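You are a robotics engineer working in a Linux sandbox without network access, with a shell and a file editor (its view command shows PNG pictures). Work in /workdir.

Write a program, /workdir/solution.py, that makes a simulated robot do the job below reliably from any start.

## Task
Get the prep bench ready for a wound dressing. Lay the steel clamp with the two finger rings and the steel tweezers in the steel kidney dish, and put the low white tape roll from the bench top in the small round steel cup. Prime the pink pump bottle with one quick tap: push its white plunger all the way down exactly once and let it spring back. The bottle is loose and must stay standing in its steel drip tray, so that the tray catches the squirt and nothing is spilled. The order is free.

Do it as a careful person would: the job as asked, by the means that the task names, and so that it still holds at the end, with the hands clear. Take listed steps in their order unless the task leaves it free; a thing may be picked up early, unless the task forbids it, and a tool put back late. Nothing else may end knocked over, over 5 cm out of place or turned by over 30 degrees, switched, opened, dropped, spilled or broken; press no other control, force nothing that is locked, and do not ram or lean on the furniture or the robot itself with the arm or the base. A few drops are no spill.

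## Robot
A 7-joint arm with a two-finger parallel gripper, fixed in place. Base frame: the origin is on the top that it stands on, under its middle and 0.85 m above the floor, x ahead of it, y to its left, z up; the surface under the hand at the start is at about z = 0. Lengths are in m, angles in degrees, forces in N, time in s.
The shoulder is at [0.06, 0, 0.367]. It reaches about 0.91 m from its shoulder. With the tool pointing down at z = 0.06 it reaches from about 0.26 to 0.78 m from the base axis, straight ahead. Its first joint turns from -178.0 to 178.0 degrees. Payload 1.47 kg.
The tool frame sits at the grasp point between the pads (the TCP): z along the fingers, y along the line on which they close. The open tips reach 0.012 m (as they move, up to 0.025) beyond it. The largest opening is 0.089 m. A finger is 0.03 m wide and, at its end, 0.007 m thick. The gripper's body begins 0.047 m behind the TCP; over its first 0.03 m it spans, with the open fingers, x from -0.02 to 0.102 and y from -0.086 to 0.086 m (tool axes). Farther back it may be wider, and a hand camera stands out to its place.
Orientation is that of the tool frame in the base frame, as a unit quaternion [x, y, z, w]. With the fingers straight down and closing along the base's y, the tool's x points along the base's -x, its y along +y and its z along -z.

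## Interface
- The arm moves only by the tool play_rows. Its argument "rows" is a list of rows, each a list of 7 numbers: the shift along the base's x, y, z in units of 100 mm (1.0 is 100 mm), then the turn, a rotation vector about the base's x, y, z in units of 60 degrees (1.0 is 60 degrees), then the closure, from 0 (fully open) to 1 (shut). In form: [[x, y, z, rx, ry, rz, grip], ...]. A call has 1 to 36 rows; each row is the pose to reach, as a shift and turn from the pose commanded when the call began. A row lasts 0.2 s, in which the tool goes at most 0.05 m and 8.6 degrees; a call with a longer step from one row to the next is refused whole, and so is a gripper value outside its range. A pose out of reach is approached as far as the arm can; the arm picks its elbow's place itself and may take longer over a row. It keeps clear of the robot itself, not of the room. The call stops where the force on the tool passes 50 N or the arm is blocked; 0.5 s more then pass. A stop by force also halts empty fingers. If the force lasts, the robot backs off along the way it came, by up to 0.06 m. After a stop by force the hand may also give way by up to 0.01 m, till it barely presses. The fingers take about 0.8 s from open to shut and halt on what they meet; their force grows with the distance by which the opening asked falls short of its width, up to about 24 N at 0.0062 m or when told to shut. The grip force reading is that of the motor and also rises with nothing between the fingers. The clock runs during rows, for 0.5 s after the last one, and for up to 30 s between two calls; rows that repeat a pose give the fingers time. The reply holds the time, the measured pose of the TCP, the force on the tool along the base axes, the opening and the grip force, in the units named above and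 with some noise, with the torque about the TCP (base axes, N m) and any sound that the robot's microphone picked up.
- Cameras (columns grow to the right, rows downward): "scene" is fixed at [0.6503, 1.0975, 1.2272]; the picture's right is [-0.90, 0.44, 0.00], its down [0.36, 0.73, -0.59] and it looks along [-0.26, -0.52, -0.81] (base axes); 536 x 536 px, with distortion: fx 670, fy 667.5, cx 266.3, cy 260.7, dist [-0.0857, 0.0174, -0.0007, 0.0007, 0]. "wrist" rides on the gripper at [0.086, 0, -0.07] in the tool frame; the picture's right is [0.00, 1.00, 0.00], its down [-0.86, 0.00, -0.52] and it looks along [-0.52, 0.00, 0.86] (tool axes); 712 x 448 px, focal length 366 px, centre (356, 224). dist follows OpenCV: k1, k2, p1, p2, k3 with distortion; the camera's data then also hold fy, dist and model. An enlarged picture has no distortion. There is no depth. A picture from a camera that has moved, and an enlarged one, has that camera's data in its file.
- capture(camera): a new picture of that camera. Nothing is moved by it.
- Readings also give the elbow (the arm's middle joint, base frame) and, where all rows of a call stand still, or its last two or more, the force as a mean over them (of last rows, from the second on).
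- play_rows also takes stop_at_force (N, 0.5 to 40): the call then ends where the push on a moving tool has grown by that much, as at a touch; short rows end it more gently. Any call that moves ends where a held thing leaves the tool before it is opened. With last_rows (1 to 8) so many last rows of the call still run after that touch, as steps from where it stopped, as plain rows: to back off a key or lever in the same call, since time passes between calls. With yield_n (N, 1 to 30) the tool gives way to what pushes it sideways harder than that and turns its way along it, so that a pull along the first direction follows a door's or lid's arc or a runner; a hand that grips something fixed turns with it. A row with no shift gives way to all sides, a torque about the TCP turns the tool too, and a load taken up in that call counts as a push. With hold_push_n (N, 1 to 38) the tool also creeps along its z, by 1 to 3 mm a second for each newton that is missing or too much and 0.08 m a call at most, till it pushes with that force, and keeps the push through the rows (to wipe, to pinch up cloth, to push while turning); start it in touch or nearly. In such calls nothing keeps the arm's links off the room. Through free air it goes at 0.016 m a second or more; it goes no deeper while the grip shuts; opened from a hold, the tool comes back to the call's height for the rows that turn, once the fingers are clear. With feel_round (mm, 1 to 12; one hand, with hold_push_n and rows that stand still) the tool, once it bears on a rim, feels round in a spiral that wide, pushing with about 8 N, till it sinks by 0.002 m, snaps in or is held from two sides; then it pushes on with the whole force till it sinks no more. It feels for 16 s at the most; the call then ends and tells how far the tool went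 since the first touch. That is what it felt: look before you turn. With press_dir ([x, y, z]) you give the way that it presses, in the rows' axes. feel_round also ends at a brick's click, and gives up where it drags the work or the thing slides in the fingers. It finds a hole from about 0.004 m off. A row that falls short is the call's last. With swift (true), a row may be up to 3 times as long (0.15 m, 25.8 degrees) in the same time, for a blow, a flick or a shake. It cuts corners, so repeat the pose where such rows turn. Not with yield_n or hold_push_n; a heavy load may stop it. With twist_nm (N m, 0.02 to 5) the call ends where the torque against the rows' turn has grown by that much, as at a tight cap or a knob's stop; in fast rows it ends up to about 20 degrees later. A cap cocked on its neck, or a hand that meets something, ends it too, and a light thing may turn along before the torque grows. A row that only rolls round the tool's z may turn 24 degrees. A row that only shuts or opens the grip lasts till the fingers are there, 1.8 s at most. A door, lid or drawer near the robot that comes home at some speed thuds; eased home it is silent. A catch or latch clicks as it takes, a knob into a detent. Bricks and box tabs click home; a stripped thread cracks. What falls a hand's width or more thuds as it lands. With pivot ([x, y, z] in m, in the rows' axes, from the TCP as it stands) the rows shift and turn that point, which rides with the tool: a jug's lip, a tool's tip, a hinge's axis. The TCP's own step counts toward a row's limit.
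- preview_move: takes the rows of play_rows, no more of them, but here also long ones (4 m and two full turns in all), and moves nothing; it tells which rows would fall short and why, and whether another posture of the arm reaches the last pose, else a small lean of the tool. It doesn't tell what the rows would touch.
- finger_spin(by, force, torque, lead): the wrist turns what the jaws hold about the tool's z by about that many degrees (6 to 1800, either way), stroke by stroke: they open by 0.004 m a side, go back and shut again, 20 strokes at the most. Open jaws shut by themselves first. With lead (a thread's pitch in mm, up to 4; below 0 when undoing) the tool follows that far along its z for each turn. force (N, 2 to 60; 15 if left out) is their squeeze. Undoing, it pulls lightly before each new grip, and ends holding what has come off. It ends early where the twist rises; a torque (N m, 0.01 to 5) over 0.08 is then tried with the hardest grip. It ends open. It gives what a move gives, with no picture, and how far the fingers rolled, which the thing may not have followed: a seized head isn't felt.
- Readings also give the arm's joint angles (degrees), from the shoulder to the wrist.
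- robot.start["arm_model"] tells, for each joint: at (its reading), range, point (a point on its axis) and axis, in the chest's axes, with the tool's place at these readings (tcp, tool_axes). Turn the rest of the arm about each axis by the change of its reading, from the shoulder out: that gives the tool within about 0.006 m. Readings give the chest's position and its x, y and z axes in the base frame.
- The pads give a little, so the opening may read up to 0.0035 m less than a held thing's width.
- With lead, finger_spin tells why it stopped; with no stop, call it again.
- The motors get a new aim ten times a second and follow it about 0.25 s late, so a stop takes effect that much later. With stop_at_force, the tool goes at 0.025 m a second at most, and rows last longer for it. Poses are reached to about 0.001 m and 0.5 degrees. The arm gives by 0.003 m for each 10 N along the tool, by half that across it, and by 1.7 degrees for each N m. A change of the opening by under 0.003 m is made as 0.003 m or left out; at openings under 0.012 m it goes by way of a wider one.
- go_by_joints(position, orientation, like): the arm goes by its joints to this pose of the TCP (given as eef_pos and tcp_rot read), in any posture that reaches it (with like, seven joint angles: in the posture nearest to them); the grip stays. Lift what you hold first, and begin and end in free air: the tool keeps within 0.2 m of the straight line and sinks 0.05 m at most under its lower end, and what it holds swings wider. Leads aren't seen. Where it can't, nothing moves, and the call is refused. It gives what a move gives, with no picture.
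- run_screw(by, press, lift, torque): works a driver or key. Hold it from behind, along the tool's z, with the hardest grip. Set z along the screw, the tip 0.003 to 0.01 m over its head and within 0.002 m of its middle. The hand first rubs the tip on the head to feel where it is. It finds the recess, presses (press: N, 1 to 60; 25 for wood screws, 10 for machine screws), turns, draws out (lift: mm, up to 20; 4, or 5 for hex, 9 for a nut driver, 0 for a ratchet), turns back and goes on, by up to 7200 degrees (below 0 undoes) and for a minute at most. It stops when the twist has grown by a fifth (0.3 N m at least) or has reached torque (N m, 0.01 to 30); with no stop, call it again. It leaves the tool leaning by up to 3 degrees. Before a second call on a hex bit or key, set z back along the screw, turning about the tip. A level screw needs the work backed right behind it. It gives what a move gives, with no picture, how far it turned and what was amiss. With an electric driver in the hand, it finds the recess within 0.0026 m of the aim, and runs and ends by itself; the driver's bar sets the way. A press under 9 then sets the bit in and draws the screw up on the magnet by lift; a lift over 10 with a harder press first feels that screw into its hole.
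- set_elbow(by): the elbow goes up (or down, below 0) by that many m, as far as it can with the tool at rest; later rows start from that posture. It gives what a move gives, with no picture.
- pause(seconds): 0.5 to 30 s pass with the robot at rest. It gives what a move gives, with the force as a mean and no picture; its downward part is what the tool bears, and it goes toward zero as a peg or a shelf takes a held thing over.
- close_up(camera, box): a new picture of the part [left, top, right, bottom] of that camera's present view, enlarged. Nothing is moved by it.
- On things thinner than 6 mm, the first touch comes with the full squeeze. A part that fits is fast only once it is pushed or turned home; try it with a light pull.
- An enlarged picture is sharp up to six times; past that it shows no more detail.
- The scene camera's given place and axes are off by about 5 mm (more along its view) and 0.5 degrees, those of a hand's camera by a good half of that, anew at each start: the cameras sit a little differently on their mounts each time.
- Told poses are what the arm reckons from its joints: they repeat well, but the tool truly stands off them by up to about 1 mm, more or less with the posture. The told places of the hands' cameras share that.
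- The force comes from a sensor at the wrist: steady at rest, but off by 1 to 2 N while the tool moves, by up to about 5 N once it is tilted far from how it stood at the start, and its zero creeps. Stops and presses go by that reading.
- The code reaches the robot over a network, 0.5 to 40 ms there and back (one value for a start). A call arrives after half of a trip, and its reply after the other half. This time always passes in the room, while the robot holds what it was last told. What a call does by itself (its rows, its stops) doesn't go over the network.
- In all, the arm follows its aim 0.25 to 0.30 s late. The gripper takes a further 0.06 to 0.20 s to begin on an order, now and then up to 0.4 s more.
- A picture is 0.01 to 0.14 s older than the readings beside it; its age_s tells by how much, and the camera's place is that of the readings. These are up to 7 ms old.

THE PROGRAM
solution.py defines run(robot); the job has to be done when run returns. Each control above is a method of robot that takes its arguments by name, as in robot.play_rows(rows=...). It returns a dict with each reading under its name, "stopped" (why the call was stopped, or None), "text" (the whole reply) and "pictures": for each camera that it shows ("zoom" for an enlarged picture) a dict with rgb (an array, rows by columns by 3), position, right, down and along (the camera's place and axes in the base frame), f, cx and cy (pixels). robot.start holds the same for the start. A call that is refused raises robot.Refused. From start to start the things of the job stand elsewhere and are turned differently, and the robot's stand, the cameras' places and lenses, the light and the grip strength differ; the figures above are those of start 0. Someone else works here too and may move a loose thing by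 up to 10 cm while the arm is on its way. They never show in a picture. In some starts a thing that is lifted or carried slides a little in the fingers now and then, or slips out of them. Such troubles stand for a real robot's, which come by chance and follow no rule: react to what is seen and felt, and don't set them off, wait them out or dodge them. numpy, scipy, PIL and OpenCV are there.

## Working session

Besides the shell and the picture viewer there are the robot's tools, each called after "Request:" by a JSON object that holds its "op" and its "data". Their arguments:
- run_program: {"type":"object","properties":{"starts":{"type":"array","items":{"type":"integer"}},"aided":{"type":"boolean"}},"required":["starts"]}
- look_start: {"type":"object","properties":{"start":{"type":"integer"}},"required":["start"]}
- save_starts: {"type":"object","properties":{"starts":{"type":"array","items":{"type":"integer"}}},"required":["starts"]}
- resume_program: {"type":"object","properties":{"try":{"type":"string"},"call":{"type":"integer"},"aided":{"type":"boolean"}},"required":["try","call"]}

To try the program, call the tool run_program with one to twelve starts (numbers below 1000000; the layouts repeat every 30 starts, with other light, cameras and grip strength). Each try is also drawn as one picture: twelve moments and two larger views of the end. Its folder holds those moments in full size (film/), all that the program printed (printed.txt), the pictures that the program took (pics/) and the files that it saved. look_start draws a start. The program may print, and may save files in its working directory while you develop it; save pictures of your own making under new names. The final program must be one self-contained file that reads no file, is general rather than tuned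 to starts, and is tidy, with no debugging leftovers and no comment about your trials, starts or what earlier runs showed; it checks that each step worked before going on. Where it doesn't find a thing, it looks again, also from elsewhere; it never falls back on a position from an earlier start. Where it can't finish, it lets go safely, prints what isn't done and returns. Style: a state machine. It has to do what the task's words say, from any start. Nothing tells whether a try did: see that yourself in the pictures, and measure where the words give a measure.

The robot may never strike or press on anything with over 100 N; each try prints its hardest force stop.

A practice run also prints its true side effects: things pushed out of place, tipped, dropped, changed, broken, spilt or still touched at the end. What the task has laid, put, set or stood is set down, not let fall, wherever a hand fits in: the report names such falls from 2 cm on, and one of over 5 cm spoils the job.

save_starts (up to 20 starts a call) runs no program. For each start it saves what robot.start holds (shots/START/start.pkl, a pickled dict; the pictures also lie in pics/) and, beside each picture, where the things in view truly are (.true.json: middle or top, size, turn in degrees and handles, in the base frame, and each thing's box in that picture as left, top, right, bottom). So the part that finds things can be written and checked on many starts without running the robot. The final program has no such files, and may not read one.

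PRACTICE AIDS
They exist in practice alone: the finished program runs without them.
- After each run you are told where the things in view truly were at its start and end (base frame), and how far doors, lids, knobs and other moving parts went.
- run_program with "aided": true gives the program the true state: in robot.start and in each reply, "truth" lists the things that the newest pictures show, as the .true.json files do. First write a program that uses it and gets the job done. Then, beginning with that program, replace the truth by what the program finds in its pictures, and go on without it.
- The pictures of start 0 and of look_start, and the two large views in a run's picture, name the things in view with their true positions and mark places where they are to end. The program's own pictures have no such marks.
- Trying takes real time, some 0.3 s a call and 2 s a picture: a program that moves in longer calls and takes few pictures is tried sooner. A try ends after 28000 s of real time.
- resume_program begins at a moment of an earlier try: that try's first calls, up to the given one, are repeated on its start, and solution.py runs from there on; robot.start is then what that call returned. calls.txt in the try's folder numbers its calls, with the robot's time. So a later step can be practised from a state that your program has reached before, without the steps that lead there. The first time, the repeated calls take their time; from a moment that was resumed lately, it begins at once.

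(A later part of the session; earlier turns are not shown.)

```bash
cd /workdir && ls -la . src dev runs | head -100 && wc -l src/*.py && cat src/10_head.py src/20_shapes.py
```

```text
.:
total 36
drwxr-xr-x  8 agent agent 4096 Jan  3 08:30 .
drwxr-xr-x 22 root  root  4096 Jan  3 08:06 ..
drwxr-xr-x  3 agent agent 4096 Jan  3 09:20 dev
drwxr-xr-x  2 agent agent 4096 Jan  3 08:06 pics
drwxr-xr-x 41 agent agent 4096 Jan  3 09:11 runs
drwxr-xr-x 22 agent agent 4096 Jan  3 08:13 shots
-rw-r--r--  1 agent agent  101 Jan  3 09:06 solution.py
drwxr-xr-x  2 agent agent 4096 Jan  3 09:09 src
drwxr-xr-x  3 agent agent 4096 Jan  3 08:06 start0

dev:
total 13180
drwxr-xr-x 3 agent agent    4096 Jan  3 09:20 .
drwxr-xr-x 8 agent agent    4096 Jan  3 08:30 ..
drwxr-xr-x 2 agent agent    4096 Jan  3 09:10 __pycache__
-rw-r--r-- 1 agent agent 2557532 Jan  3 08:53 a.png
-rw-r--r-- 1 agent agent 2128853 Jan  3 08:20 b.png
-rw-r--r-- 1 agent agent      39 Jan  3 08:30 build.sh
-rw-r--r-- 1 agent agent    1194 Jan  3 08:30 ev1.py
-rw-r--r-- 1 agent agent    1233 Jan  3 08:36 ev2.py
-rw-r--r-- 1 agent agent    3110 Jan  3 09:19 ev3.py
-rw-r--r-- 1 agent agent    1157 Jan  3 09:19 ev4.py
-rw-r--r-- 1 agent agent    3022 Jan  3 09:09 fake.py
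-rw-r--r-- 1 agent agent    4595 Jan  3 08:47 hook.py
-rw-r--r-- 1 agent agent    4411 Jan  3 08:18 lib.py
-rw-r--r-- 1 agent agent 2552890 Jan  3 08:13 m0.png
-rw-r--r-- 1 agent agent 2507974 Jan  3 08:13 m12.png
-rw-r--r-- 1 agent agent  723870 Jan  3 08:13 m18.png
-rw-r--r-- 1 agent agent 2599382 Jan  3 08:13 m6.png
-rw-r--r-- 1 agent agent     849 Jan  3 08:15 mont.py
-rw-r--r-- 1 agent agent  282144 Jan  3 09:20 res_near.pkl
-rw-r--r-- 1 agent agent     405 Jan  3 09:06 sm.sh
-rw-r--r-- 1 agent agent   48324 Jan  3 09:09 sol.py
-rw-r--r-- 1 agent agent     271 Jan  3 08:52 st.py
-rw-r--r-- 1 agent agent     920 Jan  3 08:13 summ.py
-rw-r--r-- 1 agent agent    1606 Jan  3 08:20 t1.py
-rw-r--r-- 1 agent agent     916 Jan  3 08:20 t2.py
-rw-r--r-- 1 agent agent     981 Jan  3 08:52 vw.py

runs:
total 164
drwxr-xr-x 41 agent agent 4096 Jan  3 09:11 .
drwxr-xr-x  8 agent agent 4096 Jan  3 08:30 ..
drwxr-xr-x  4 agent agent 4096 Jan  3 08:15 002_start0
drwxr-xr-x  4 agent agent 4096 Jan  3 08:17 003_start0
drwxr-xr-x  4 agent agent 4096 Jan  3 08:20 004_start0
drwxr-xr-x  4 agent agent 4096 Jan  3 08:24 005_start1
drwxr-xr-x  4 agent agent 4096 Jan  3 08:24 005_start2
drwxr-xr-x  4 agent agent 4096 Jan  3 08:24 005_start8
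drwxr-xr-x  4 agent agent 4096 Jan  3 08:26 006_start3
drwxr-xr-x  4 agent agent 4096 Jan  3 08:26 006_start7
drwxr-xr-x  4 agent agent 4096 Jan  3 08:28 007_start1
drwxr-xr-x  4 agent agent 4096 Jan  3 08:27 007_start3
drwxr-xr-x  4 agent agent 4096 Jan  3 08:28 007_start4
drwxr-xr-x  4 agent agent 4096 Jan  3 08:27 007_start7
drwxr-xr-x  4 agent agent 4096 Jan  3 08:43 008_start9
drwxr-xr-x  5 agent agent 4096 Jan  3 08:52 009_start1
drwxr-xr-x  5 agent agent 4096 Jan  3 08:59 010_start0
drwxr-xr-x  5 agent agent 4096 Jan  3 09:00 010_start2
drwxr-xr-x  5 agent agent 4096 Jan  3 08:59 010_start3
drwxr-xr-x  5 agent agent 4096 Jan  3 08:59 010_start4
drwxr-xr-x  5 agent agent 4096 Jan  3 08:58 010_start5
drwxr-xr-x  5 agent agent 4096 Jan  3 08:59 010_start6
drwxr-xr-x  5 agent agent 4096 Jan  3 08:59 010_start8
drwxr-xr-x  5 agent agent 4096 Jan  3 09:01 010_start9
drwxr-xr-x  4 agent agent 4096 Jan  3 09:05 011_start1
drwxr-xr-x  4 agent agent 4096 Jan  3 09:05 011_start3
drwxr-xr-x  4 agent agent 4096 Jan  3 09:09 012_start10
drwxr-xr-x  4 agent agent 4096 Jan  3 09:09 012_start11
drwxr-xr-x  4 agent agent 4096 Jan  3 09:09 012_start12
drwxr-xr-x  4 agent agent 4096 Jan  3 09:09 012_start13
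drwxr-xr-x  4 agent agent 4096 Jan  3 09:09 012_start14
drwxr-xr-x  4 agent agent 4096 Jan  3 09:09 012_start16
drwxr-xr-x  4 agent agent 4096 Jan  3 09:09 012_start17
drwxr-xr-x  4 agent agent 4096 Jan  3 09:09 012_start18
drwxr-xr-x  4 agent agent 4096 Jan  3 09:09 012_start19
drwxr-xr-x  4 agent agent 4096 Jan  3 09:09 012_start7
drwxr-xr-x  5 agent agent 4096 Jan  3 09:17 013_start11
drwxr-xr-x  5 agent agent 4096 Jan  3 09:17 013_start12
drwxr-xr-x  5 agent agent 4096 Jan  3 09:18 013_start13
drwxr-xr-x  5 agent agent 4096 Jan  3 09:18 013_start16
drwxr-xr-x  5 agent agent 4096 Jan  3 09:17 013_start17

src:
total 72
drwxr-xr-x 2 agent agent 4096 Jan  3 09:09 .
drwxr-xr-x 8 agent agent 4096 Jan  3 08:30 ..
-rw-r--r-- 1 agent agent 2840 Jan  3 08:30 10_head.py
-rw-r--r-- 1 agent agent 3810 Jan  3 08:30 20_shapes.py
-rw-r--r-- 1 agent agent 9617 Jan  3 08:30 30_vision.py
-rw-r--r-- 1 agent agent 2025 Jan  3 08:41 35_stereo.py
-rw-r--r-- 1 agent agent 5169 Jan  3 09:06 40_robot.py
-rw-r--r-- 1 agent agent 6318 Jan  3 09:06 50_arm.py
-rw-r--r-- 1 agent agent 2123 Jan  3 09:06 55_grips.py
-rw-r--r-- 1 agent agent 9180 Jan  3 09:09 60_planner.py
-rw-r--r-- 1 agent agent 7242 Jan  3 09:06 70_job.py
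   84 src/10_head.py
   79 src/20_shapes.py
  184 src/30_vision.py
   31 src/35_stereo.py
   97 src/40_robot.py
  144 src/50_arm.py
   52 src/55_grips.py
  161 src/60_planner.py
  186 src/70_job.py
 1018 total
"""Get a prep bench ready for a wound dressing.

The clamp and the tweezers are laid in the kidney dish, the white tape roll is
put in the steel cup, and the pump bottle is primed with one tap.  Things are
found by their outlines, first in the scene camera and then in the hand
camera.  Whatever else stands about is measured by stereo from the hand camera
and avoided.  The class Job at the end of the file is the state machine.

Lengths are in metres and angles in degrees unless a name says otherwise.
"""
import itertools
from dataclasses import dataclass, field, replace
from enum import Enum, auto

import cv2
import numpy as np
from scipy import fft, ndimage
from scipy.spatial import ConvexHull, cKDTree
from scipy.spatial.transform import Rotation

MM = 0.001
UP = np.array([0.0, 0.0, 1.0])


# ---------------------------------------------------------------- geometry

def frame(position=(0, 0, 0), turn=(0, 0, 0)):
    """The 4x4 pose (or stack of poses) with this origin and rotation vector."""
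    position, turn = np.broadcast_arrays(np.asarray(position, float), np.asarray(turn, float))
    pose = np.zeros(position.shape[:-1] + (4, 4))
    rotation = Rotation.from_rotvec(turn.reshape(-1, 3).copy(), degrees=True)
    pose[..., :3, :3] = rotation.as_matrix().reshape(position.shape + (3,))
    pose[..., :3, 3] = position
    pose[..., 3, 3] = 1
    return pose


def moved(pose, points):
    """Points (n, 3) carried by a pose, or by each of a stack of poses."""
    return points @ np.swapaxes(pose[..., :3, :3], -1, -2) + pose[..., None, :3, 3]


def raised(pose, height):
    return frame(np.multiply.outer(height, UP)) @ pose


def origin(pose):
    return pose[..., :3, 3]


def length(vector):
    return np.linalg.norm(vector, axis=-1)


def heading(vector):
    return np.degrees(np.arctan2(vector[..., 1], vector[..., 0]))


def wrapped(angle):
    return (angle + 180) % 360 - 180


def turn_between(start, end):
    """The rotation vector, in the base's axes, that takes one pose to another."""
    return Rotation.from_matrix(end[..., :3, :3] @ np.swapaxes(start[..., :3, :3], -1, -2)).as_rotvec(degrees=True)


def circle(radius, z, x=0.0, y=0.0):
    angle = np.linspace(0, 2 * np.pi, 49)
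    return np.column_stack([x + radius * np.cos(angle), y + radius * np.sin(angle), np.full(49, z)])


def line(corners, z):
    return np.array([(x, y, z) for x, y in corners], float)


def sampled(curve_mm, step_mm=2.0):
    """Evenly spaced points along a curve given in mm, and its direction at each."""
    along = np.concatenate([[0], np.cumsum(length(np.diff(curve_mm, axis=0)))])
    stops = np.linspace(0, along[-1], int(np.ceil(along[-1] / step_mm)) + 1)
    knots = np.column_stack([np.interp(stops, along, axis) for axis in curve_mm.T]) * MM
    return (knots[1:] + knots[:-1]) / 2, np.diff(knots, axis=0)


# ---------------------------------------------------------------- the things

class Shape:
    """What a kind of thing looks like, as curves in mm in its own frame.

    edges:  outlines that may be lighter or darker than their background
    rims:   anticlockwise outlines that are darker inside than outside
    plain:  curves along which only an even, pale, colourless surface is seen
    pink:   curves along which the picture is pink
    level:  the height of the main outline
    period: the turn after which it looks the same again, 0 if it is round
    """

    def __init__(self, name, level, period, good, plain, edges=(), rims=(), pink=(), body=()):
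        self.name, self.level, self.period, self.good = name, level * MM, period, good
        curves = [sampled(curve) for curve in (*edges, *rims)]
        self.points = np.vstack([points for points, _ in curves])
        self.tangents = np.vstack([tangents for _, tangents in curves])
        self.is_rim = np.concatenate([np.full(len(c[0]), i >= len(edges)) for i, c in enumerate(curves)])
        self.plain = self._dots(plain)
        self.pink = self._dots(pink)
        self.body = self._dots([*edges, *rims, *body])
        self.radius = length(np.vstack([self.points, self.plain])[:, :2]).max()

    @staticmethod
    def _dots(curves):
        return np.vstack([np.empty((0, 3))] + [sampled(curve, 4.0)[0] for curve in curves])


def both_sides(*curves):
    return [curve * (1, side, 1) for curve in curves for side in (1, -1)]


def kidney(half, z):
    """A closed outline from its right half."""
    return line(half + [(-x, y) for x, y in half[-2::-1]], z)


DISH_RIM = kidney([(0, -41.5), (20, -40), (40, -36.5), (60, -29.5), (76, -19.5), (88, -7), (94, 5), (95.5, 15),
                   (92.5, 25), (86, 32.5), (75, 38.5), (58, 41), (0, 40.5)], 38)
DISH_LIP = kidney([(0, -45.5), (22, -44), (44, -40), (64, -33), (82, -22), (95, -8), (101.5, 5), (103, 16),
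                   (100, 27), (93, 35.5), (80, 42), (62, 44.5), (0, 44)], 37)
DISH_FLOOR = DISH_RIM * (0.87, 0.85, 0.1)

CLAMP = Shape(
    "clamp", level=4, period=360, good=0.4,
    edges=both_sides(circle(12.6, 3, -55.5, 17.3), circle(7.5, 3, -55.5, 17.3),
                     line([(-44, 13.5), (27, 1.5), (51, 3.3)], 4), line([(-38, 9.3), (16, 0.3)], 4),
                     line([(51, 1.8), (67, 1.8)], 4), line([(-42, 0), (-42, 8)], 4),
                     line([(-38.5, 0), (-38.5, 8)], 4)),
    plain=both_sides(line([(-77, 0), (-77, 24), (-62, 39), (-44, 36), (-28, 21), (27, 12), (72, 12), (77, 0)], 2)))
TWEEZERS = Shape(
    "tweezers", level=5, period=360, good=0.4,
    edges=both_sides(line([(-70, 1), (3, 7.2), (70, 3.7)], 8), line([(-70, 1), (3, 7.2), (70, 3.7)], 1)),
    plain=both_sides(line([(-79, 0), (-79, 11), (3, 19), (79, 14), (79, 0)], 3),
                     line([(-78, 2), (-96, 2)], 3), line([(78, 3), (96, 3)], 3)))
TAPE = Shape(
    "white tape roll", level=25, period=0, good=0.5,
    edges=[circle(23.6, 24.5)], rims=[circle(12, 25)] * 2, plain=[circle(18, 25)], body=[circle(24, 0)])
CUP = Shape(
    "steel cup", level=43, period=0, good=0.5,
    edges=[circle(35.3, 43)], rims=[circle(34, 43)], plain=[circle(50, 30)], body=[circle(31, 20)])
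DISH = Shape(
    "kidney dish", level=38, period=360, good=0.5,
    edges=[DISH_LIP], rims=[DISH_RIM], plain=[DISH_LIP * (1.15, 1.35, 0.7)], body=[(DISH_RIM + DISH_FLOOR) / 2])
PUMP = Shape(
    "pump bottle", level=196, period=360, good=0.4,
    edges=[circle(18.5, 196), *both_sides(line([(22, 5.5), (100, 5.5)], 190))],
    plain=[circle(9, 198)], pink=[circle(33, 120)],
    body=[circle(43, z) for z in range(10, 140, 15)])


@dataclass
class Sighting:
    """A thing as found in a picture: the pose of its foot, and how well it matched."""
    pose: np.ndarray
    score: float
```

```bash
cd /workdir && cat src/30_vision.py src/35_stereo.py
```

```text
# ---------------------------------------------------------------- pictures

class View:
    """A picture with its camera.  `usable` is zero where the hand is in the way."""

    def __init__(self, picture):
        self.rgb = np.ascontiguousarray(picture["rgb"], dtype=np.uint8)
        self.position = np.asarray(picture["position"], float)
        self.axes = np.array([picture["right"], picture["down"], picture["along"]], float)
        self.focal = np.array([picture["f"], picture.get("fy", picture["f"])])
        self.centre = np.array([picture["cx"], picture["cy"]]) - 0.5
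        self.distortion = picture.get("dist")
        self.size = np.array(self.rgb.shape[1::-1])
        self.usable = np.ones(self.rgb.shape[:2], np.uint8)

    def project(self, points):
        """Pixel places of base-frame points; those out of sight land far outside."""
        local = (np.asarray(points) - self.position) @ self.axes.T
        x, y = np.moveaxis(local[..., :2] / np.maximum(local[..., 2:], 1e-3), -1, 0)
        if self.distortion is not None:
            k1, k2, p1, p2, k3 = self.distortion
            r2 = np.minimum(x * x + y * y, 1.2)
            bend = 1 + r2 * (k1 + r2 * (k2 + r2 * k3))
            x, y = (x * bend + 2 * p1 * x * y + p2 * (r2 + 2 * x * x),
                    y * bend + 2 * p2 * x * y + p1 * (r2 + 2 * y * y))
        return np.clip(np.stack([x, y], -1) * self.focal + self.centre, -1e4, 1e4)

    def shows(self, points):
        pixels = self.project(points)
        return np.all((pixels >= 0) & (pixels < self.size), axis=-1)

    def grain(self, point):
        """The width that one pixel covers at this point."""
        return max((point - self.position) @ self.axes[2], 0.05) / self.focal[0]

    def onto(self, points, level):
        """Where the lines of sight through the points cross a level, as x + iy."""
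        rays = points - self.position
        flat = self.position + rays * ((level - self.position[2]) / rays[..., 2:])
        return flat[..., 0] + 1j * flat[..., 1]


class TopView:
    """A square of a picture redrawn from straight above, as maps of its edges and colours."""

    def __init__(self, view, centre, reach, cell):
        self.view, self.level, self.cell = view, centre[2], cell
        self.corner = complex(centre[0] - reach, centre[1] - reach)
        steps = np.arange(int(2 * reach / cell) + 1) * cell
        x, y = np.meshgrid(self.corner.real + steps, self.corner.imag + steps)
        pixels = view.project(np.stack([x, y, np.full_like(x, self.level)], -1)).astype(np.float32)
        smooth = cv2.GaussianBlur(view.rgb.astype(np.float32), (0, 0), max(0.5, 0.5 * cell / view.grain(centre)))
        rgb = cv2.remap(smooth, pixels, None, cv2.INTER_LINEAR, borderMode=cv2.BORDER_REPLICATE)
        self.seen = cv2.remap(view.usable, pixels, None, cv2.INTER_NEAREST).astype(np.float32)

        shade = cv2.GaussianBlur(np.log(rgb.mean(-1) + 25), (0, 0), 0.7)
        slope = (cv2.Scharr(shade, -1, 1, 0) + 1j * cv2.Scharr(shade, -1, 0, 1)) / 32
        self.uphill = slope / np.hypot(np.abs(slope), FAINT_EDGE) * self.seen
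        energy = cv2.GaussianBlur(np.abs(slope) ** 2, (0, 0), 0.8)
        self.across = ndimage.gaussian_filter(slope ** 2, 0.8) / (energy + FAINT_EDGE ** 2) * self.seen

        brightest = rgb.max(-1) + 1
        coloured = np.clip((1 - rgb.min(-1) / brightest - 0.3) / 0.1, 0, 1)
        dark = np.clip((80 - brightest) / 30, 0, 1)
        busy = energy / (energy + (3 * FAINT_EDGE) ** 2)
        self.not_plain = np.maximum.reduce([coloured, dark, busy]) * self.seen
        red, green, blue = np.moveaxis(rgb, -1, 0)
        self.not_pink = ~((red > 1.35 * green) & (blue > 0.85 * green) & (red > 1.2 * blue)) * self.seen

    def cells(self, points):
        return (self.view.onto(points, self.level) - self.corner) / self.cell

    @staticmethod
    def read(layer, cells):
        return ndimage.map_coordinates(layer, [cells.imag, cells.real], order=1)

    def outline(self, shape, poses):
        """The shape's outline in cells, and its outward normals, as complex numbers."""
        cells = self.cells(moved(poses, shape.points))
        onward = self.cells(moved(poses, shape.points + shape.tangents)) - cells
        return cells, -1j * onward / np.abs(onward)

    def score(self, shape, poses):
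        """How well the shape fits at each pose: 1 at best, about 0 by chance."""
        cells, normals = self.outline(shape, poses)
        rim = shape.is_rim
        agreement = ((self.read(self.across, cells[:, ~rim]) * normals[:, ~rim].conj() ** 2).real.sum(-1)
                     + (self.read(self.uphill, cells[:, rim]) * normals[:, rim].conj()).real.sum(-1))
        score = agreement / np.maximum(self.read(self.seen, cells).sum(-1), MIN_SEEN * len(rim))
        for layer, points in ((self.not_plain, shape.plain), (self.not_pink, shape.pink)):
            if len(points):
                cells = self.cells(moved(poses, points))
                score -= self.read(layer, cells).sum(-1) / (self.read(self.seen, cells).sum(-1) + 1)
        return score

    def sweep(self, shape, foot, radius, count):
        """The best few poses of the shape within a radius, over all places and turns."""
        side = len(self.seen)
        size = [fft.next_fast_len(side)] * 2
        middle = (complex(*foot[:2]) - self.corner) / self.cell
        layers = (self.across, self.uphill, -self.not_plain, -self.not_pink)
        spectra = [fft.fft2(layer.astype(np.complex64), size) for layer in layers]
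        best, best_turn = np.full((side, side), -np.inf), np.zeros((side, side))
        for turn in np.arange(0, max(shape.period, 1), 4.0):
            pose = frame(foot, turn * UP)
            cells, normals = self.outline(shape, pose)
            rim = shape.is_rim
            stamps = ((cells[~rim], normals[~rim] ** 2 / len(rim)), (cells[rim], normals[rim] / len(rim)),
                      (self.cells(moved(pose, shape.plain)), 1 / len(shape.plain)),
                      (self.cells(moved(pose, shape.pink)), 1 / max(len(shape.pink), 1)))
            product = 0
            for spectrum, (places, weights) in zip(spectra, stamps):
                if len(places):
                    stamp = np.zeros(size, np.complex64)
                    places = np.round(places - middle)
                    np.add.at(stamp, (places.imag.astype(int) % size[0], places.real.astype(int) % size[0]), weights)
                    product = product + spectrum * fft.fft2(stamp).conj()
            score = fft.ifft2(product).real[:side, :side]
            best_turn[score > best] = turn
            best = np.maximum(best, score)
        rows, columns = np.nonzero((best == ndimage.maximum_filter(best, 9)) & (best > 0.1))
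        places = self.corner + (columns + 1j * rows) * self.cell
        near = np.flatnonzero(np.abs(places - complex(*foot[:2])) < radius)
        return [frame((places[i].real, places[i].imag, foot[2]), best_turn[rows[i], columns[i]] * UP)
                for i in sorted(near, key=lambda i: -best[rows[i], columns[i]])[:count]]


FAINT_EDGE = 0.008  # change of log brightness per cell that barely counts as an edge
MIN_SEEN = 0.6      # share of an outline that has to be in view for a full score


def refine(view, shape, pose):
    """Slide and turn a rough pose until the outline fits best."""
    centre = origin(pose) + shape.level * UP
    finest = max(0.5 * MM, 0.7 * view.grain(centre))
    turns = (0, -1, 1) if shape.period else (0,)
    nudges = np.array(list(itertools.product((0, -1, 1), (0, -1, 1), turns)), float)
    for cell in sorted({max(1.2 * MM, finest), finest}, reverse=True):
        top = TopView(view, centre, span(view, shape, origin(pose)) + 0.01, cell)
        step = 2 * cell
        for _ in range(24):
            trials = pose @ frame(nudges * (step, step, 0), nudges * UP * np.degrees(step / shape.radius))
            scores = top.score(shape, trials)
            pose = trials[scores.argmax()]
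            if scores.argmax() == 0:
                step /= 2
                if step < cell / 5:
                    break
    return Sighting(pose, scores.max())


def span(view, shape, foot):
    """How far from its middle the shape's picture can reach in a top view."""
    lower = foot + np.vstack([shape.plain, shape.pink])
    return max(shape.radius, np.abs(view.onto(lower, foot[2] + shape.level) - complex(*foot[:2])).max())


def find(view, shape, foot, radius, count=3):
    """Sightings of a shape standing within a radius of `foot` and at its height, best first."""
    centre = foot + shape.level * UP
    top = TopView(view, centre, radius + span(view, shape, foot), max(1.5 * MM, 0.7 * view.grain(centre)))
    sightings = [refine(view, shape, pose) for pose in top.sweep(shape, foot, radius, count)]
    return sorted(sightings, key=lambda sighting: -sighting.score)


def find_anywhere(view, shape):
    """Sightings of a shape on all of the bench that the view shows, best first."""
    sightings = []
    for x, y in itertools.product(np.arange(-0.05, 1.0, 0.3), np.arange(-0.9, 1.0, 0.3)):
        foot = np.array([x, y, 0.0])
        if view.shows(foot + circle(0.15, shape.level)).any():
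            sightings += find(view, shape, foot, 0.22, count=2)
    return distinct(sightings)


def distinct(sightings):
    """The sightings, best first, without repeats of the same place."""
    kept = []
    for sighting in sorted(sightings, key=lambda sighting: -sighting.score):
        if all(length(origin(sighting.pose) - origin(other.pose)) > 0.03 for other in kept):
            kept.append(sighting)
    return kept


def standing_points(views):
    """Points on whatever stands on the bench, by a plane sweep over views from nearby places."""
    main, window = views[0], (7, 7)
    width, height = main.size // 2
    details, masks = [], []
    for view in views:
        grey = np.log(cv2.resize(view.rgb, (width, height), interpolation=cv2.INTER_AREA).mean(-1, np.float32) + 25)
        details.append(cv2.GaussianBlur(grey, (0, 0), 0.6) - cv2.GaussianBlur(grey, (0, 0), 2))
        masks.append(cv2.erode(view.usable, np.ones((15, 15)), borderValue=0)[::2, ::2])
    pixels = np.dstack(np.meshgrid(np.arange(width), np.arange(height))) * 2 + 0.5
    rays = np.dstack([(pixels - main.centre) / main.focal, np.ones((height, width))]) @ main.axes
    corners = np.array([(0, 0), (width - 1, 0), (width - 1, height - 1), (0, height - 1)])
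    nearness = np.arange(0.3, 9.0, 0.08)
    power = cv2.blur(details[0] ** 2, window)
    likeness = np.ones((len(nearness), height, width), np.float32)
    for layer, near in zip(likeness, nearness):
        plane = main.position + rays[corners[:, 1], corners[:, 0]] / near
        for view, detail, mask in list(zip(views, details, masks))[1:]:
            warp = cv2.getPerspectiveTransform(np.float32((view.project(plane) - 0.5) / 2), np.float32(corners))
            other = cv2.warpPerspective(detail, warp, (width, height))
            match = 2 * cv2.blur(other * details[0], window) / (power + cv2.blur(other ** 2, window) + 1e-5)
            np.minimum(layer, match * cv2.warpPerspective(mask, warp, (width, height)), out=layer)
    best = likeness.argmax(0)
    elsewhere = np.abs(np.arange(len(nearness))[:, None, None] - best) > 4
    sure = (likeness.max(0) > 0.8) & (likeness.max(0) - (likeness * elsewhere).max(0) > 0.2) & (masks[0] > 0)
    sure &= details[0] ** 2 > 0.8 * power
    points = main.position + rays[sure] / nearness[best[sure], None]
    points = points[points[:, 2] > 0.018]
    return points[cKDTree(points).query_ball_point(points, 0.012, return_length=True) >= 12]
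```

```bash
cd /workdir && cat src/40_robot.py src/50_arm.py src/55_grips.py
```

```text
# ---------------------------------------------------------------- the robot

SHOULDER = np.array([0.06, 0.0, 0.367])
WRIST = np.array([[0.0, 0.0, -0.247]])         # in the tool frame, as are the next two
CAMERA = np.array([[0.086, 0.0, -0.07]])
GAZE = np.array([-0.39, 0.0, 0.92])            # a line of sight that passes the fingers
FULL_OPENING = 0.089
FINGER_WIDTH = 0.03
PLATE_LOW, PLATE_HIGH = np.array([-0.14, -0.122, 0.072]), np.array([0.131, 0.215, 0.102])
COLUMNS = [((0.0, 0.0), 0.105, 0.075), ((0.06, 0.0), 0.06, 0.43), ((-0.11, 0.172), 0.035, 1.5)]  # place, radius, top


def tip_reach(opening):
    """How far the fingertips stand out beyond the TCP; they swing forward as they shut."""
    return np.interp(opening, (0, 0.022, 0.036, 0.049, 0.067, 0.089), (24.6, 25.3, 24.5, 22.9, 19.4, 12.2)) * MM


def tip_height(pose, opening):
    """The height of the fingertips' lower corners."""
    return moved(pose, np.array([(side * FINGER_WIDTH / 2, 0, tip_reach(opening)) for side in (-1, 1)]))[:, 2].min()


def finger_balls(opening):
    """Balls (x, y, z, radius) in the tool frame that fill the fingers and their links."""
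    finger = [(x, 3.5, -4, 4) for x in (-11.5, 0, 11.5)] + [(x, 7, z, 8) for x in (-8, 8) for z in (-16, -28, -40)]
    finger = np.array(finger + [(0, 14, -52, 15), (0, 38, -67, 14)]) * MM + (0, opening / 2, tip_reach(opening), 0)
    return np.vstack([finger, finger * (1, -1, 1, 1)])


BODY_BALLS = np.array([(0, -30, -70, 27), (0, 0, -70, 27), (0, 30, -70, 27), (0, -20, -105, 35), (0, 20, -105, 35),
                       (0, 0, -140, 48), (0, 0, -185, 50), (0, 0, -245, 55), (-45, 0, -102, 26),
                       (91, 0, -85, 21), (60, 0, -110, 12)]) * MM


def hand_turn(yaw, pitch=0.0, roll=0.0):
    """The tool pointing down with its camera towards `yaw`; pitch swings the fingers to the camera's side."""
    yaw, pitch, roll = np.broadcast_arrays(yaw, pitch, roll)
    lean = np.stack([roll, -pitch, np.zeros_like(roll)], -1)
    return frame(turn=np.multiply.outer(yaw, UP)) @ frame(turn=lean) @ frame(turn=(180, 0, 0))


def hand_angles(pose):
    """The yaw, pitch and roll for hand_turn, with the yaw in the turn that the last joint can make."""
    fingers = pose[:3, 2]
    axis = np.cross(-UP, fingers)
    lean = axis / max(length(axis), 1e-9) * np.degrees(np.arctan2(length(axis), -fingers[2]))
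    outward = heading(moved(pose, WRIST)[0] - SHOULDER)
    yaw = outward + wrapped(heading((frame(turn=-lean) @ pose)[:3, 0]) - outward)
    roll, pitch, _ = moved(frame(turn=-yaw * UP), lean[None])[0]
    return np.array([yaw, -pitch, roll])


def stand_distance(points):
    """The distance from each point to the robot's plate, foot, trunk and mast."""
    distance = length(np.maximum(0, np.maximum(PLATE_LOW - points, points - PLATE_HIGH)))
    for place, radius, top in COLUMNS:
        beside = np.maximum(0, length(points[..., :2] - place) - radius)
        distance = np.minimum(distance, np.hypot(beside, np.maximum(0, points[..., 2] - top)))
    return distance


class Kinematics:
    """Postures with the elbow up, from the arm model that the robot gives."""

    def __init__(self, start):
        model, chest = start["arm_model"], np.array(start["chest position"])
        self.zero, self.limits = np.array(model["at"]), np.array(model["range"])
        self.points, self.axes = np.array(model["point"]) + chest, np.array(model["axis"])
        self.tool = frame(model["tcp"] + chest)
        self.tool[:3, :3] = np.array(model["tool_axes"]).T

    def forward(self, angles):
        link, points, axes = frame(np.zeros((len(angles), 3))), [], []
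        for point, axis, turn in zip(self.points, self.axes, (angles - self.zero).T):
            points.append(moved(link, point[None])[:, 0])
            axes.append(link[:, :3, :3] @ axis)
            link = link @ frame(point, np.outer(turn, axis)) @ frame(-point)
        return link @ self.tool, np.stack(points, 1), np.stack(axes, 1)

    def solve(self, poses):
        """Joint angles and joint places for a stack of poses, and which of them are reached."""
        outward = heading(moved(poses, WRIST)[:, 0] - SHOULDER)
        angles = np.tile([0.0, 10, 0, 120, 0, 50, 0], (len(poses), 1))
        angles[:, 0], angles[:, 6] = outward, wrapped(outward - heading(poses[:, :3, 0]))
        willing = np.array([1, 1, 0.15, 1, 0.7, 1, 1])
        for _ in range(16):
            tool, points, axes = self.forward(angles)
            error = np.hstack([origin(poses) - origin(tool), 0.3 * np.radians(turn_between(tool, poses))])
            rates = np.concatenate([np.cross(axes, origin(tool)[:, None] - points), 0.3 * axes], 2) * willing[:, None]
            pull = np.linalg.solve(np.swapaxes(rates, 1, 2) @ rates + 1e-4 * np.eye(6), error[..., None])
            step = np.degrees(rates @ pull)[..., 0] * willing
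            angles += step / np.maximum(1, np.abs(step).max(1, keepdims=True) / 20)
        angles[:, 6] = wrapped(angles[:, 6])
        within = np.all((angles > self.limits[:, 0] + 4) & (angles < self.limits[:, 1] - 4), axis=1)
        return angles, points, within & (length(error) < 1 * MM) & (angles[:, 3] > 38)


class Setback(Exception):
    """A step did not work out."""


@dataclass
class Load:
    """A thing in the fingers: its pose in the tool frame, and the opening at which it was gripped."""
    shape: Shape
    seat: np.ndarray
    width: float


def hand_balls(opening, load=None):
    balls = [finger_balls(opening), BODY_BALLS]
    if load:
        balls.append(np.insert(moved(load.seat, load.shape.body[::2]), 3, 4 * MM, axis=1))
    return np.vstack(balls)


def straight(start, end, step):
    """Poses along the straight way, at most a step and a few degrees apart."""
    shift, turn = origin(end) - origin(start), turn_between(start, end)
    count = int(max(length(shift) / step, length(turn) / 6)) + 1
    shares = np.arange(1, count + 1)[:, None] / count
    return frame(origin(start) + shares * shift, shares * turn) @ frame(-origin(start)) @ start


class Arm:
    """The robot's controls in terms of poses."""

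    ROWS_PER_CALL = 36

    def __init__(self, robot):
        self.robot, self.reading = robot, robot.start
        self.opening = FULL_OPENING
        self.load = None

    @property
    def pose(self):
        return frame(self.reading["eef_pos"], Rotation.from_quat(self.reading["tcp_rot"]).as_rotvec(degrees=True))

    @property
    def width(self):
        return self.reading["gripper_width"]

    @property
    def force(self):
        return self.reading["ft_force"][2]

    @property
    def balls(self):
        return hand_balls(self.width, self.load)

    def rows(self, poses, start):
        closure = np.full(len(poses), 1 - self.opening / FULL_OPENING)
        return np.column_stack([(origin(poses) - origin(start)) / 0.1, turn_between(start, poses) / 60, closure]).tolist()

    def can_follow(self, poses):
        some = poses[np.unique(np.linspace(0, len(poses) - 1, self.ROWS_PER_CALL).round().astype(int))]
        return "would fall short" not in self.robot.preview_move(rows=self.rows(some, self.pose))["text"]

    def play(self, poses, **options):
        """Run through the poses; gives the reason if the arm was stopped on the way."""
        for first in range(0, len(poses), self.ROWS_PER_CALL):
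            rows = self.rows(poses[first:first + self.ROWS_PER_CALL], self.pose)
            self.reading = self.robot.play_rows(rows=rows, **options)
            if self.reading["stopped"]:
                break
        return self.reading["stopped"]

    def follow(self, poses):
        if self.play(poses):
            raise Setback(self.reading["stopped"])
        if length(origin(self.pose) - origin(poses[-1])) > 0.01:
            raise Setback("the arm fell short of its aim")

    def glide(self, goal, step=0.02):
        self.follow(straight(self.pose, goal, step))

    def feel_for(self, goal, overrun):
        """Go to a pose where a touch is due, and on downward; gives the height of the touch over that pose."""
        slow_from = raised(goal, 8 * MM)
        way = [straight(self.pose, slow_from, 5 * MM), straight(slow_from, raised(goal, -overrun), 1.3 * MM)]
        touched = self.play(np.concatenate(way), stop_at_force=TOUCH_FORCE)
        return origin(self.pose)[2] - origin(goal)[2] if touched else -np.inf

    def tap(self, top, travel):
        """Push a plunger down by its travel in one stroke and come straight off it; gives the force felt."""
        outward = (origin(top) - SHOULDER) * (1, 1, 0)
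        give = (0.264 + 1.37 * outward @ outward) * MM  # per newton; the arm bends as if hinged at the shoulder
        bend = give * (UP + outward * (SHOULDER[2] - 0.18) / (outward @ outward))

        def pushing(force):
            return frame(-travel * UP - force * bend) @ top

        aim = pushing(min(30, 0.031 / give))
        if self.play(aim[None], swift=True):
            aim, rest_of_stroke = self.pose, []
        elif (depth := origin(top)[2] - origin(self.pose)[2]) < travel - 0.5 * MM:
            rest_of_stroke = [pushing(min(42, self.force * travel / max(depth, MM) + 6))] * 2
        else:
            rest_of_stroke = []
        force = self.force
        self.robot.say("   TAP", ((origin(self.pose) - origin(top)) * 1000).round(1), force, len(rest_of_stroke))
        self.reading = self.robot.play_rows(rows=self.rows(np.array(rest_of_stroke + [raised(top, 0.03)]), aim), swift=True)
        return force

    def set_opening(self, opening):
        self.opening = opening
        self.play(self.pose[None])

    def raise_elbow(self):
        if abs(self.reading["joint angles"][2]) > 12:
            self.reading = self.robot.set_elbow(by=0.3)

    def masked(self, view):
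        """The view, with the hand and its load marked as in the way."""
        for centre, radius in zip(moved(self.pose, self.balls[:, :3]), self.balls[:, 3]):
            if (centre - view.position) @ view.axes[2] > 2 * radius:
                pixel = view.project(centre).round().astype(int)
                cv2.circle(view.usable, pixel, int((radius + 4 * MM) / view.grain(centre)), 0, -1)
        return view

    def picture(self, camera="wrist"):
        return self.masked(View(self.robot.capture(camera=camera)["pictures"][camera]))

    def panorama(self, camera, tiles):
        """The camera's whole view in finer detail, put together from close-ups."""
        whole = self.robot.start["pictures"][camera]
        size = np.array(whole["rgb"].shape[1::-1])
        focal, centre = whole["f"] * tiles, np.array([whole["cx"], whole["cy"]]) * tiles
        canvas = np.zeros((size[1] * tiles, size[0] * tiles, 4), np.uint8)
        for tile in itertools.product(range(tiles), repeat=2):
            box = np.clip([size * tile / tiles - 8, size * np.add(tile, 1) / tiles + 8], 0, size)
            part = self.robot.close_up(camera=camera, box=box.astype(int).ravel().tolist())["pictures"]["zoom"]
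            scale = focal / part["f"]
            warp = np.column_stack([scale * np.eye(2), centre - 0.5 - scale * View(part).centre])
            cv2.warpAffine(cv2.cvtColor(View(part).rgb, cv2.COLOR_RGB2RGBA), warp, canvas.shape[1::-1], canvas,
                           borderMode=cv2.BORDER_TRANSPARENT)
        view = View({**part, "rgb": canvas[..., :3], "f": focal, "cx": centre[0], "cy": centre[1]})
        view.usable = cv2.erode(canvas[..., 3] // 255, np.ones((9, 9)))
        return self.masked(view)


# ---------------------------------------------------------------- handling

@dataclass
class Grip:
    """A place on a thing where the fingertips can pinch it, and the (yaw, pitch) that the hand may have there."""
    spot: tuple
    width: float
    stances: list
    skews: tuple = (0,)  # turns by which the shutting fingers may bring the thing into line
    cost: float = 0.0

    @property
    def opening(self):
        return self.width + 0.026

    def hold(self, yaw, pitch):
        """The hand's pose in the thing's frame.  A leaning hand pinches with the lower corners of its tips."""
        contact = np.array([-np.clip(pitch, -10, 10) * MM, 0, tip_reach(self.width)])
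        pose = frame(self.spot) @ hand_turn(yaw, pitch) @ frame(-contact)
        return raised(pose, max(0, -tip_height(pose, self.opening)))


def stances(yaws, pitches=(0, -10, 10, -20, 20, -30, 30, -38, 40, 50)):
    return list(itertools.product(yaws, pitches))


def shank_grip(x, width, cost):
    return Grip((x, 0, 0), width, stances((0, 180)), (0, -10, 10, -20, 20), cost)


def ring_grip(side):
    outward = side * np.array([90, 110, 130, 150])
    return Grip((-0.0555, side * 0.0173, 0), 0.024, stances(outward, (-30, -38)) + stances(outward + 180, (40, 50)), cost=8)


GRIPS = {
    CLAMP: [shank_grip(-0.008, 0.018, 0), shank_grip(0.035, 0.008, 2), ring_grip(1), ring_grip(-1)],
    TWEEZERS: [shank_grip(x, 0.014 - abs(x) / 8, abs(x) * 50) for x in (0, -0.025, 0.025, -0.045, 0.05)],
    TAPE: [Grip((0, 0, 0.015), 0.044, stances(range(0, 360, 30)))],
}
LAYS = {  # poses in the frame of the dish or the cup, each with a cost
    CLAMP: [(frame((way * 0.011, 0.007, 0.004), (0, 0, 90 - way * 86)) @ frame(turn=(0, tilt, 0)), abs(tilt) / 4)
            for way in (1, -1) for tilt in (0, -10, 10)],
    TWEEZERS: [(frame((0, -0.005, 0.004), (0, 0, yaw)) @ frame(turn=(0, tilt, 0)), abs(tilt) / 4)
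               for yaw in (0, 180) for tilt in (0, -10, 10)],
    TAPE: [(frame((0, 0, 0.004), (0, 0, yaw)), 0) for yaw in range(0, 360, 30)],
}
RELEASE = 0.008
DETOUR_COST = 20
PLUNGER_HEIGHT, PLUNGER_TRAVEL = 0.198, 0.018
```

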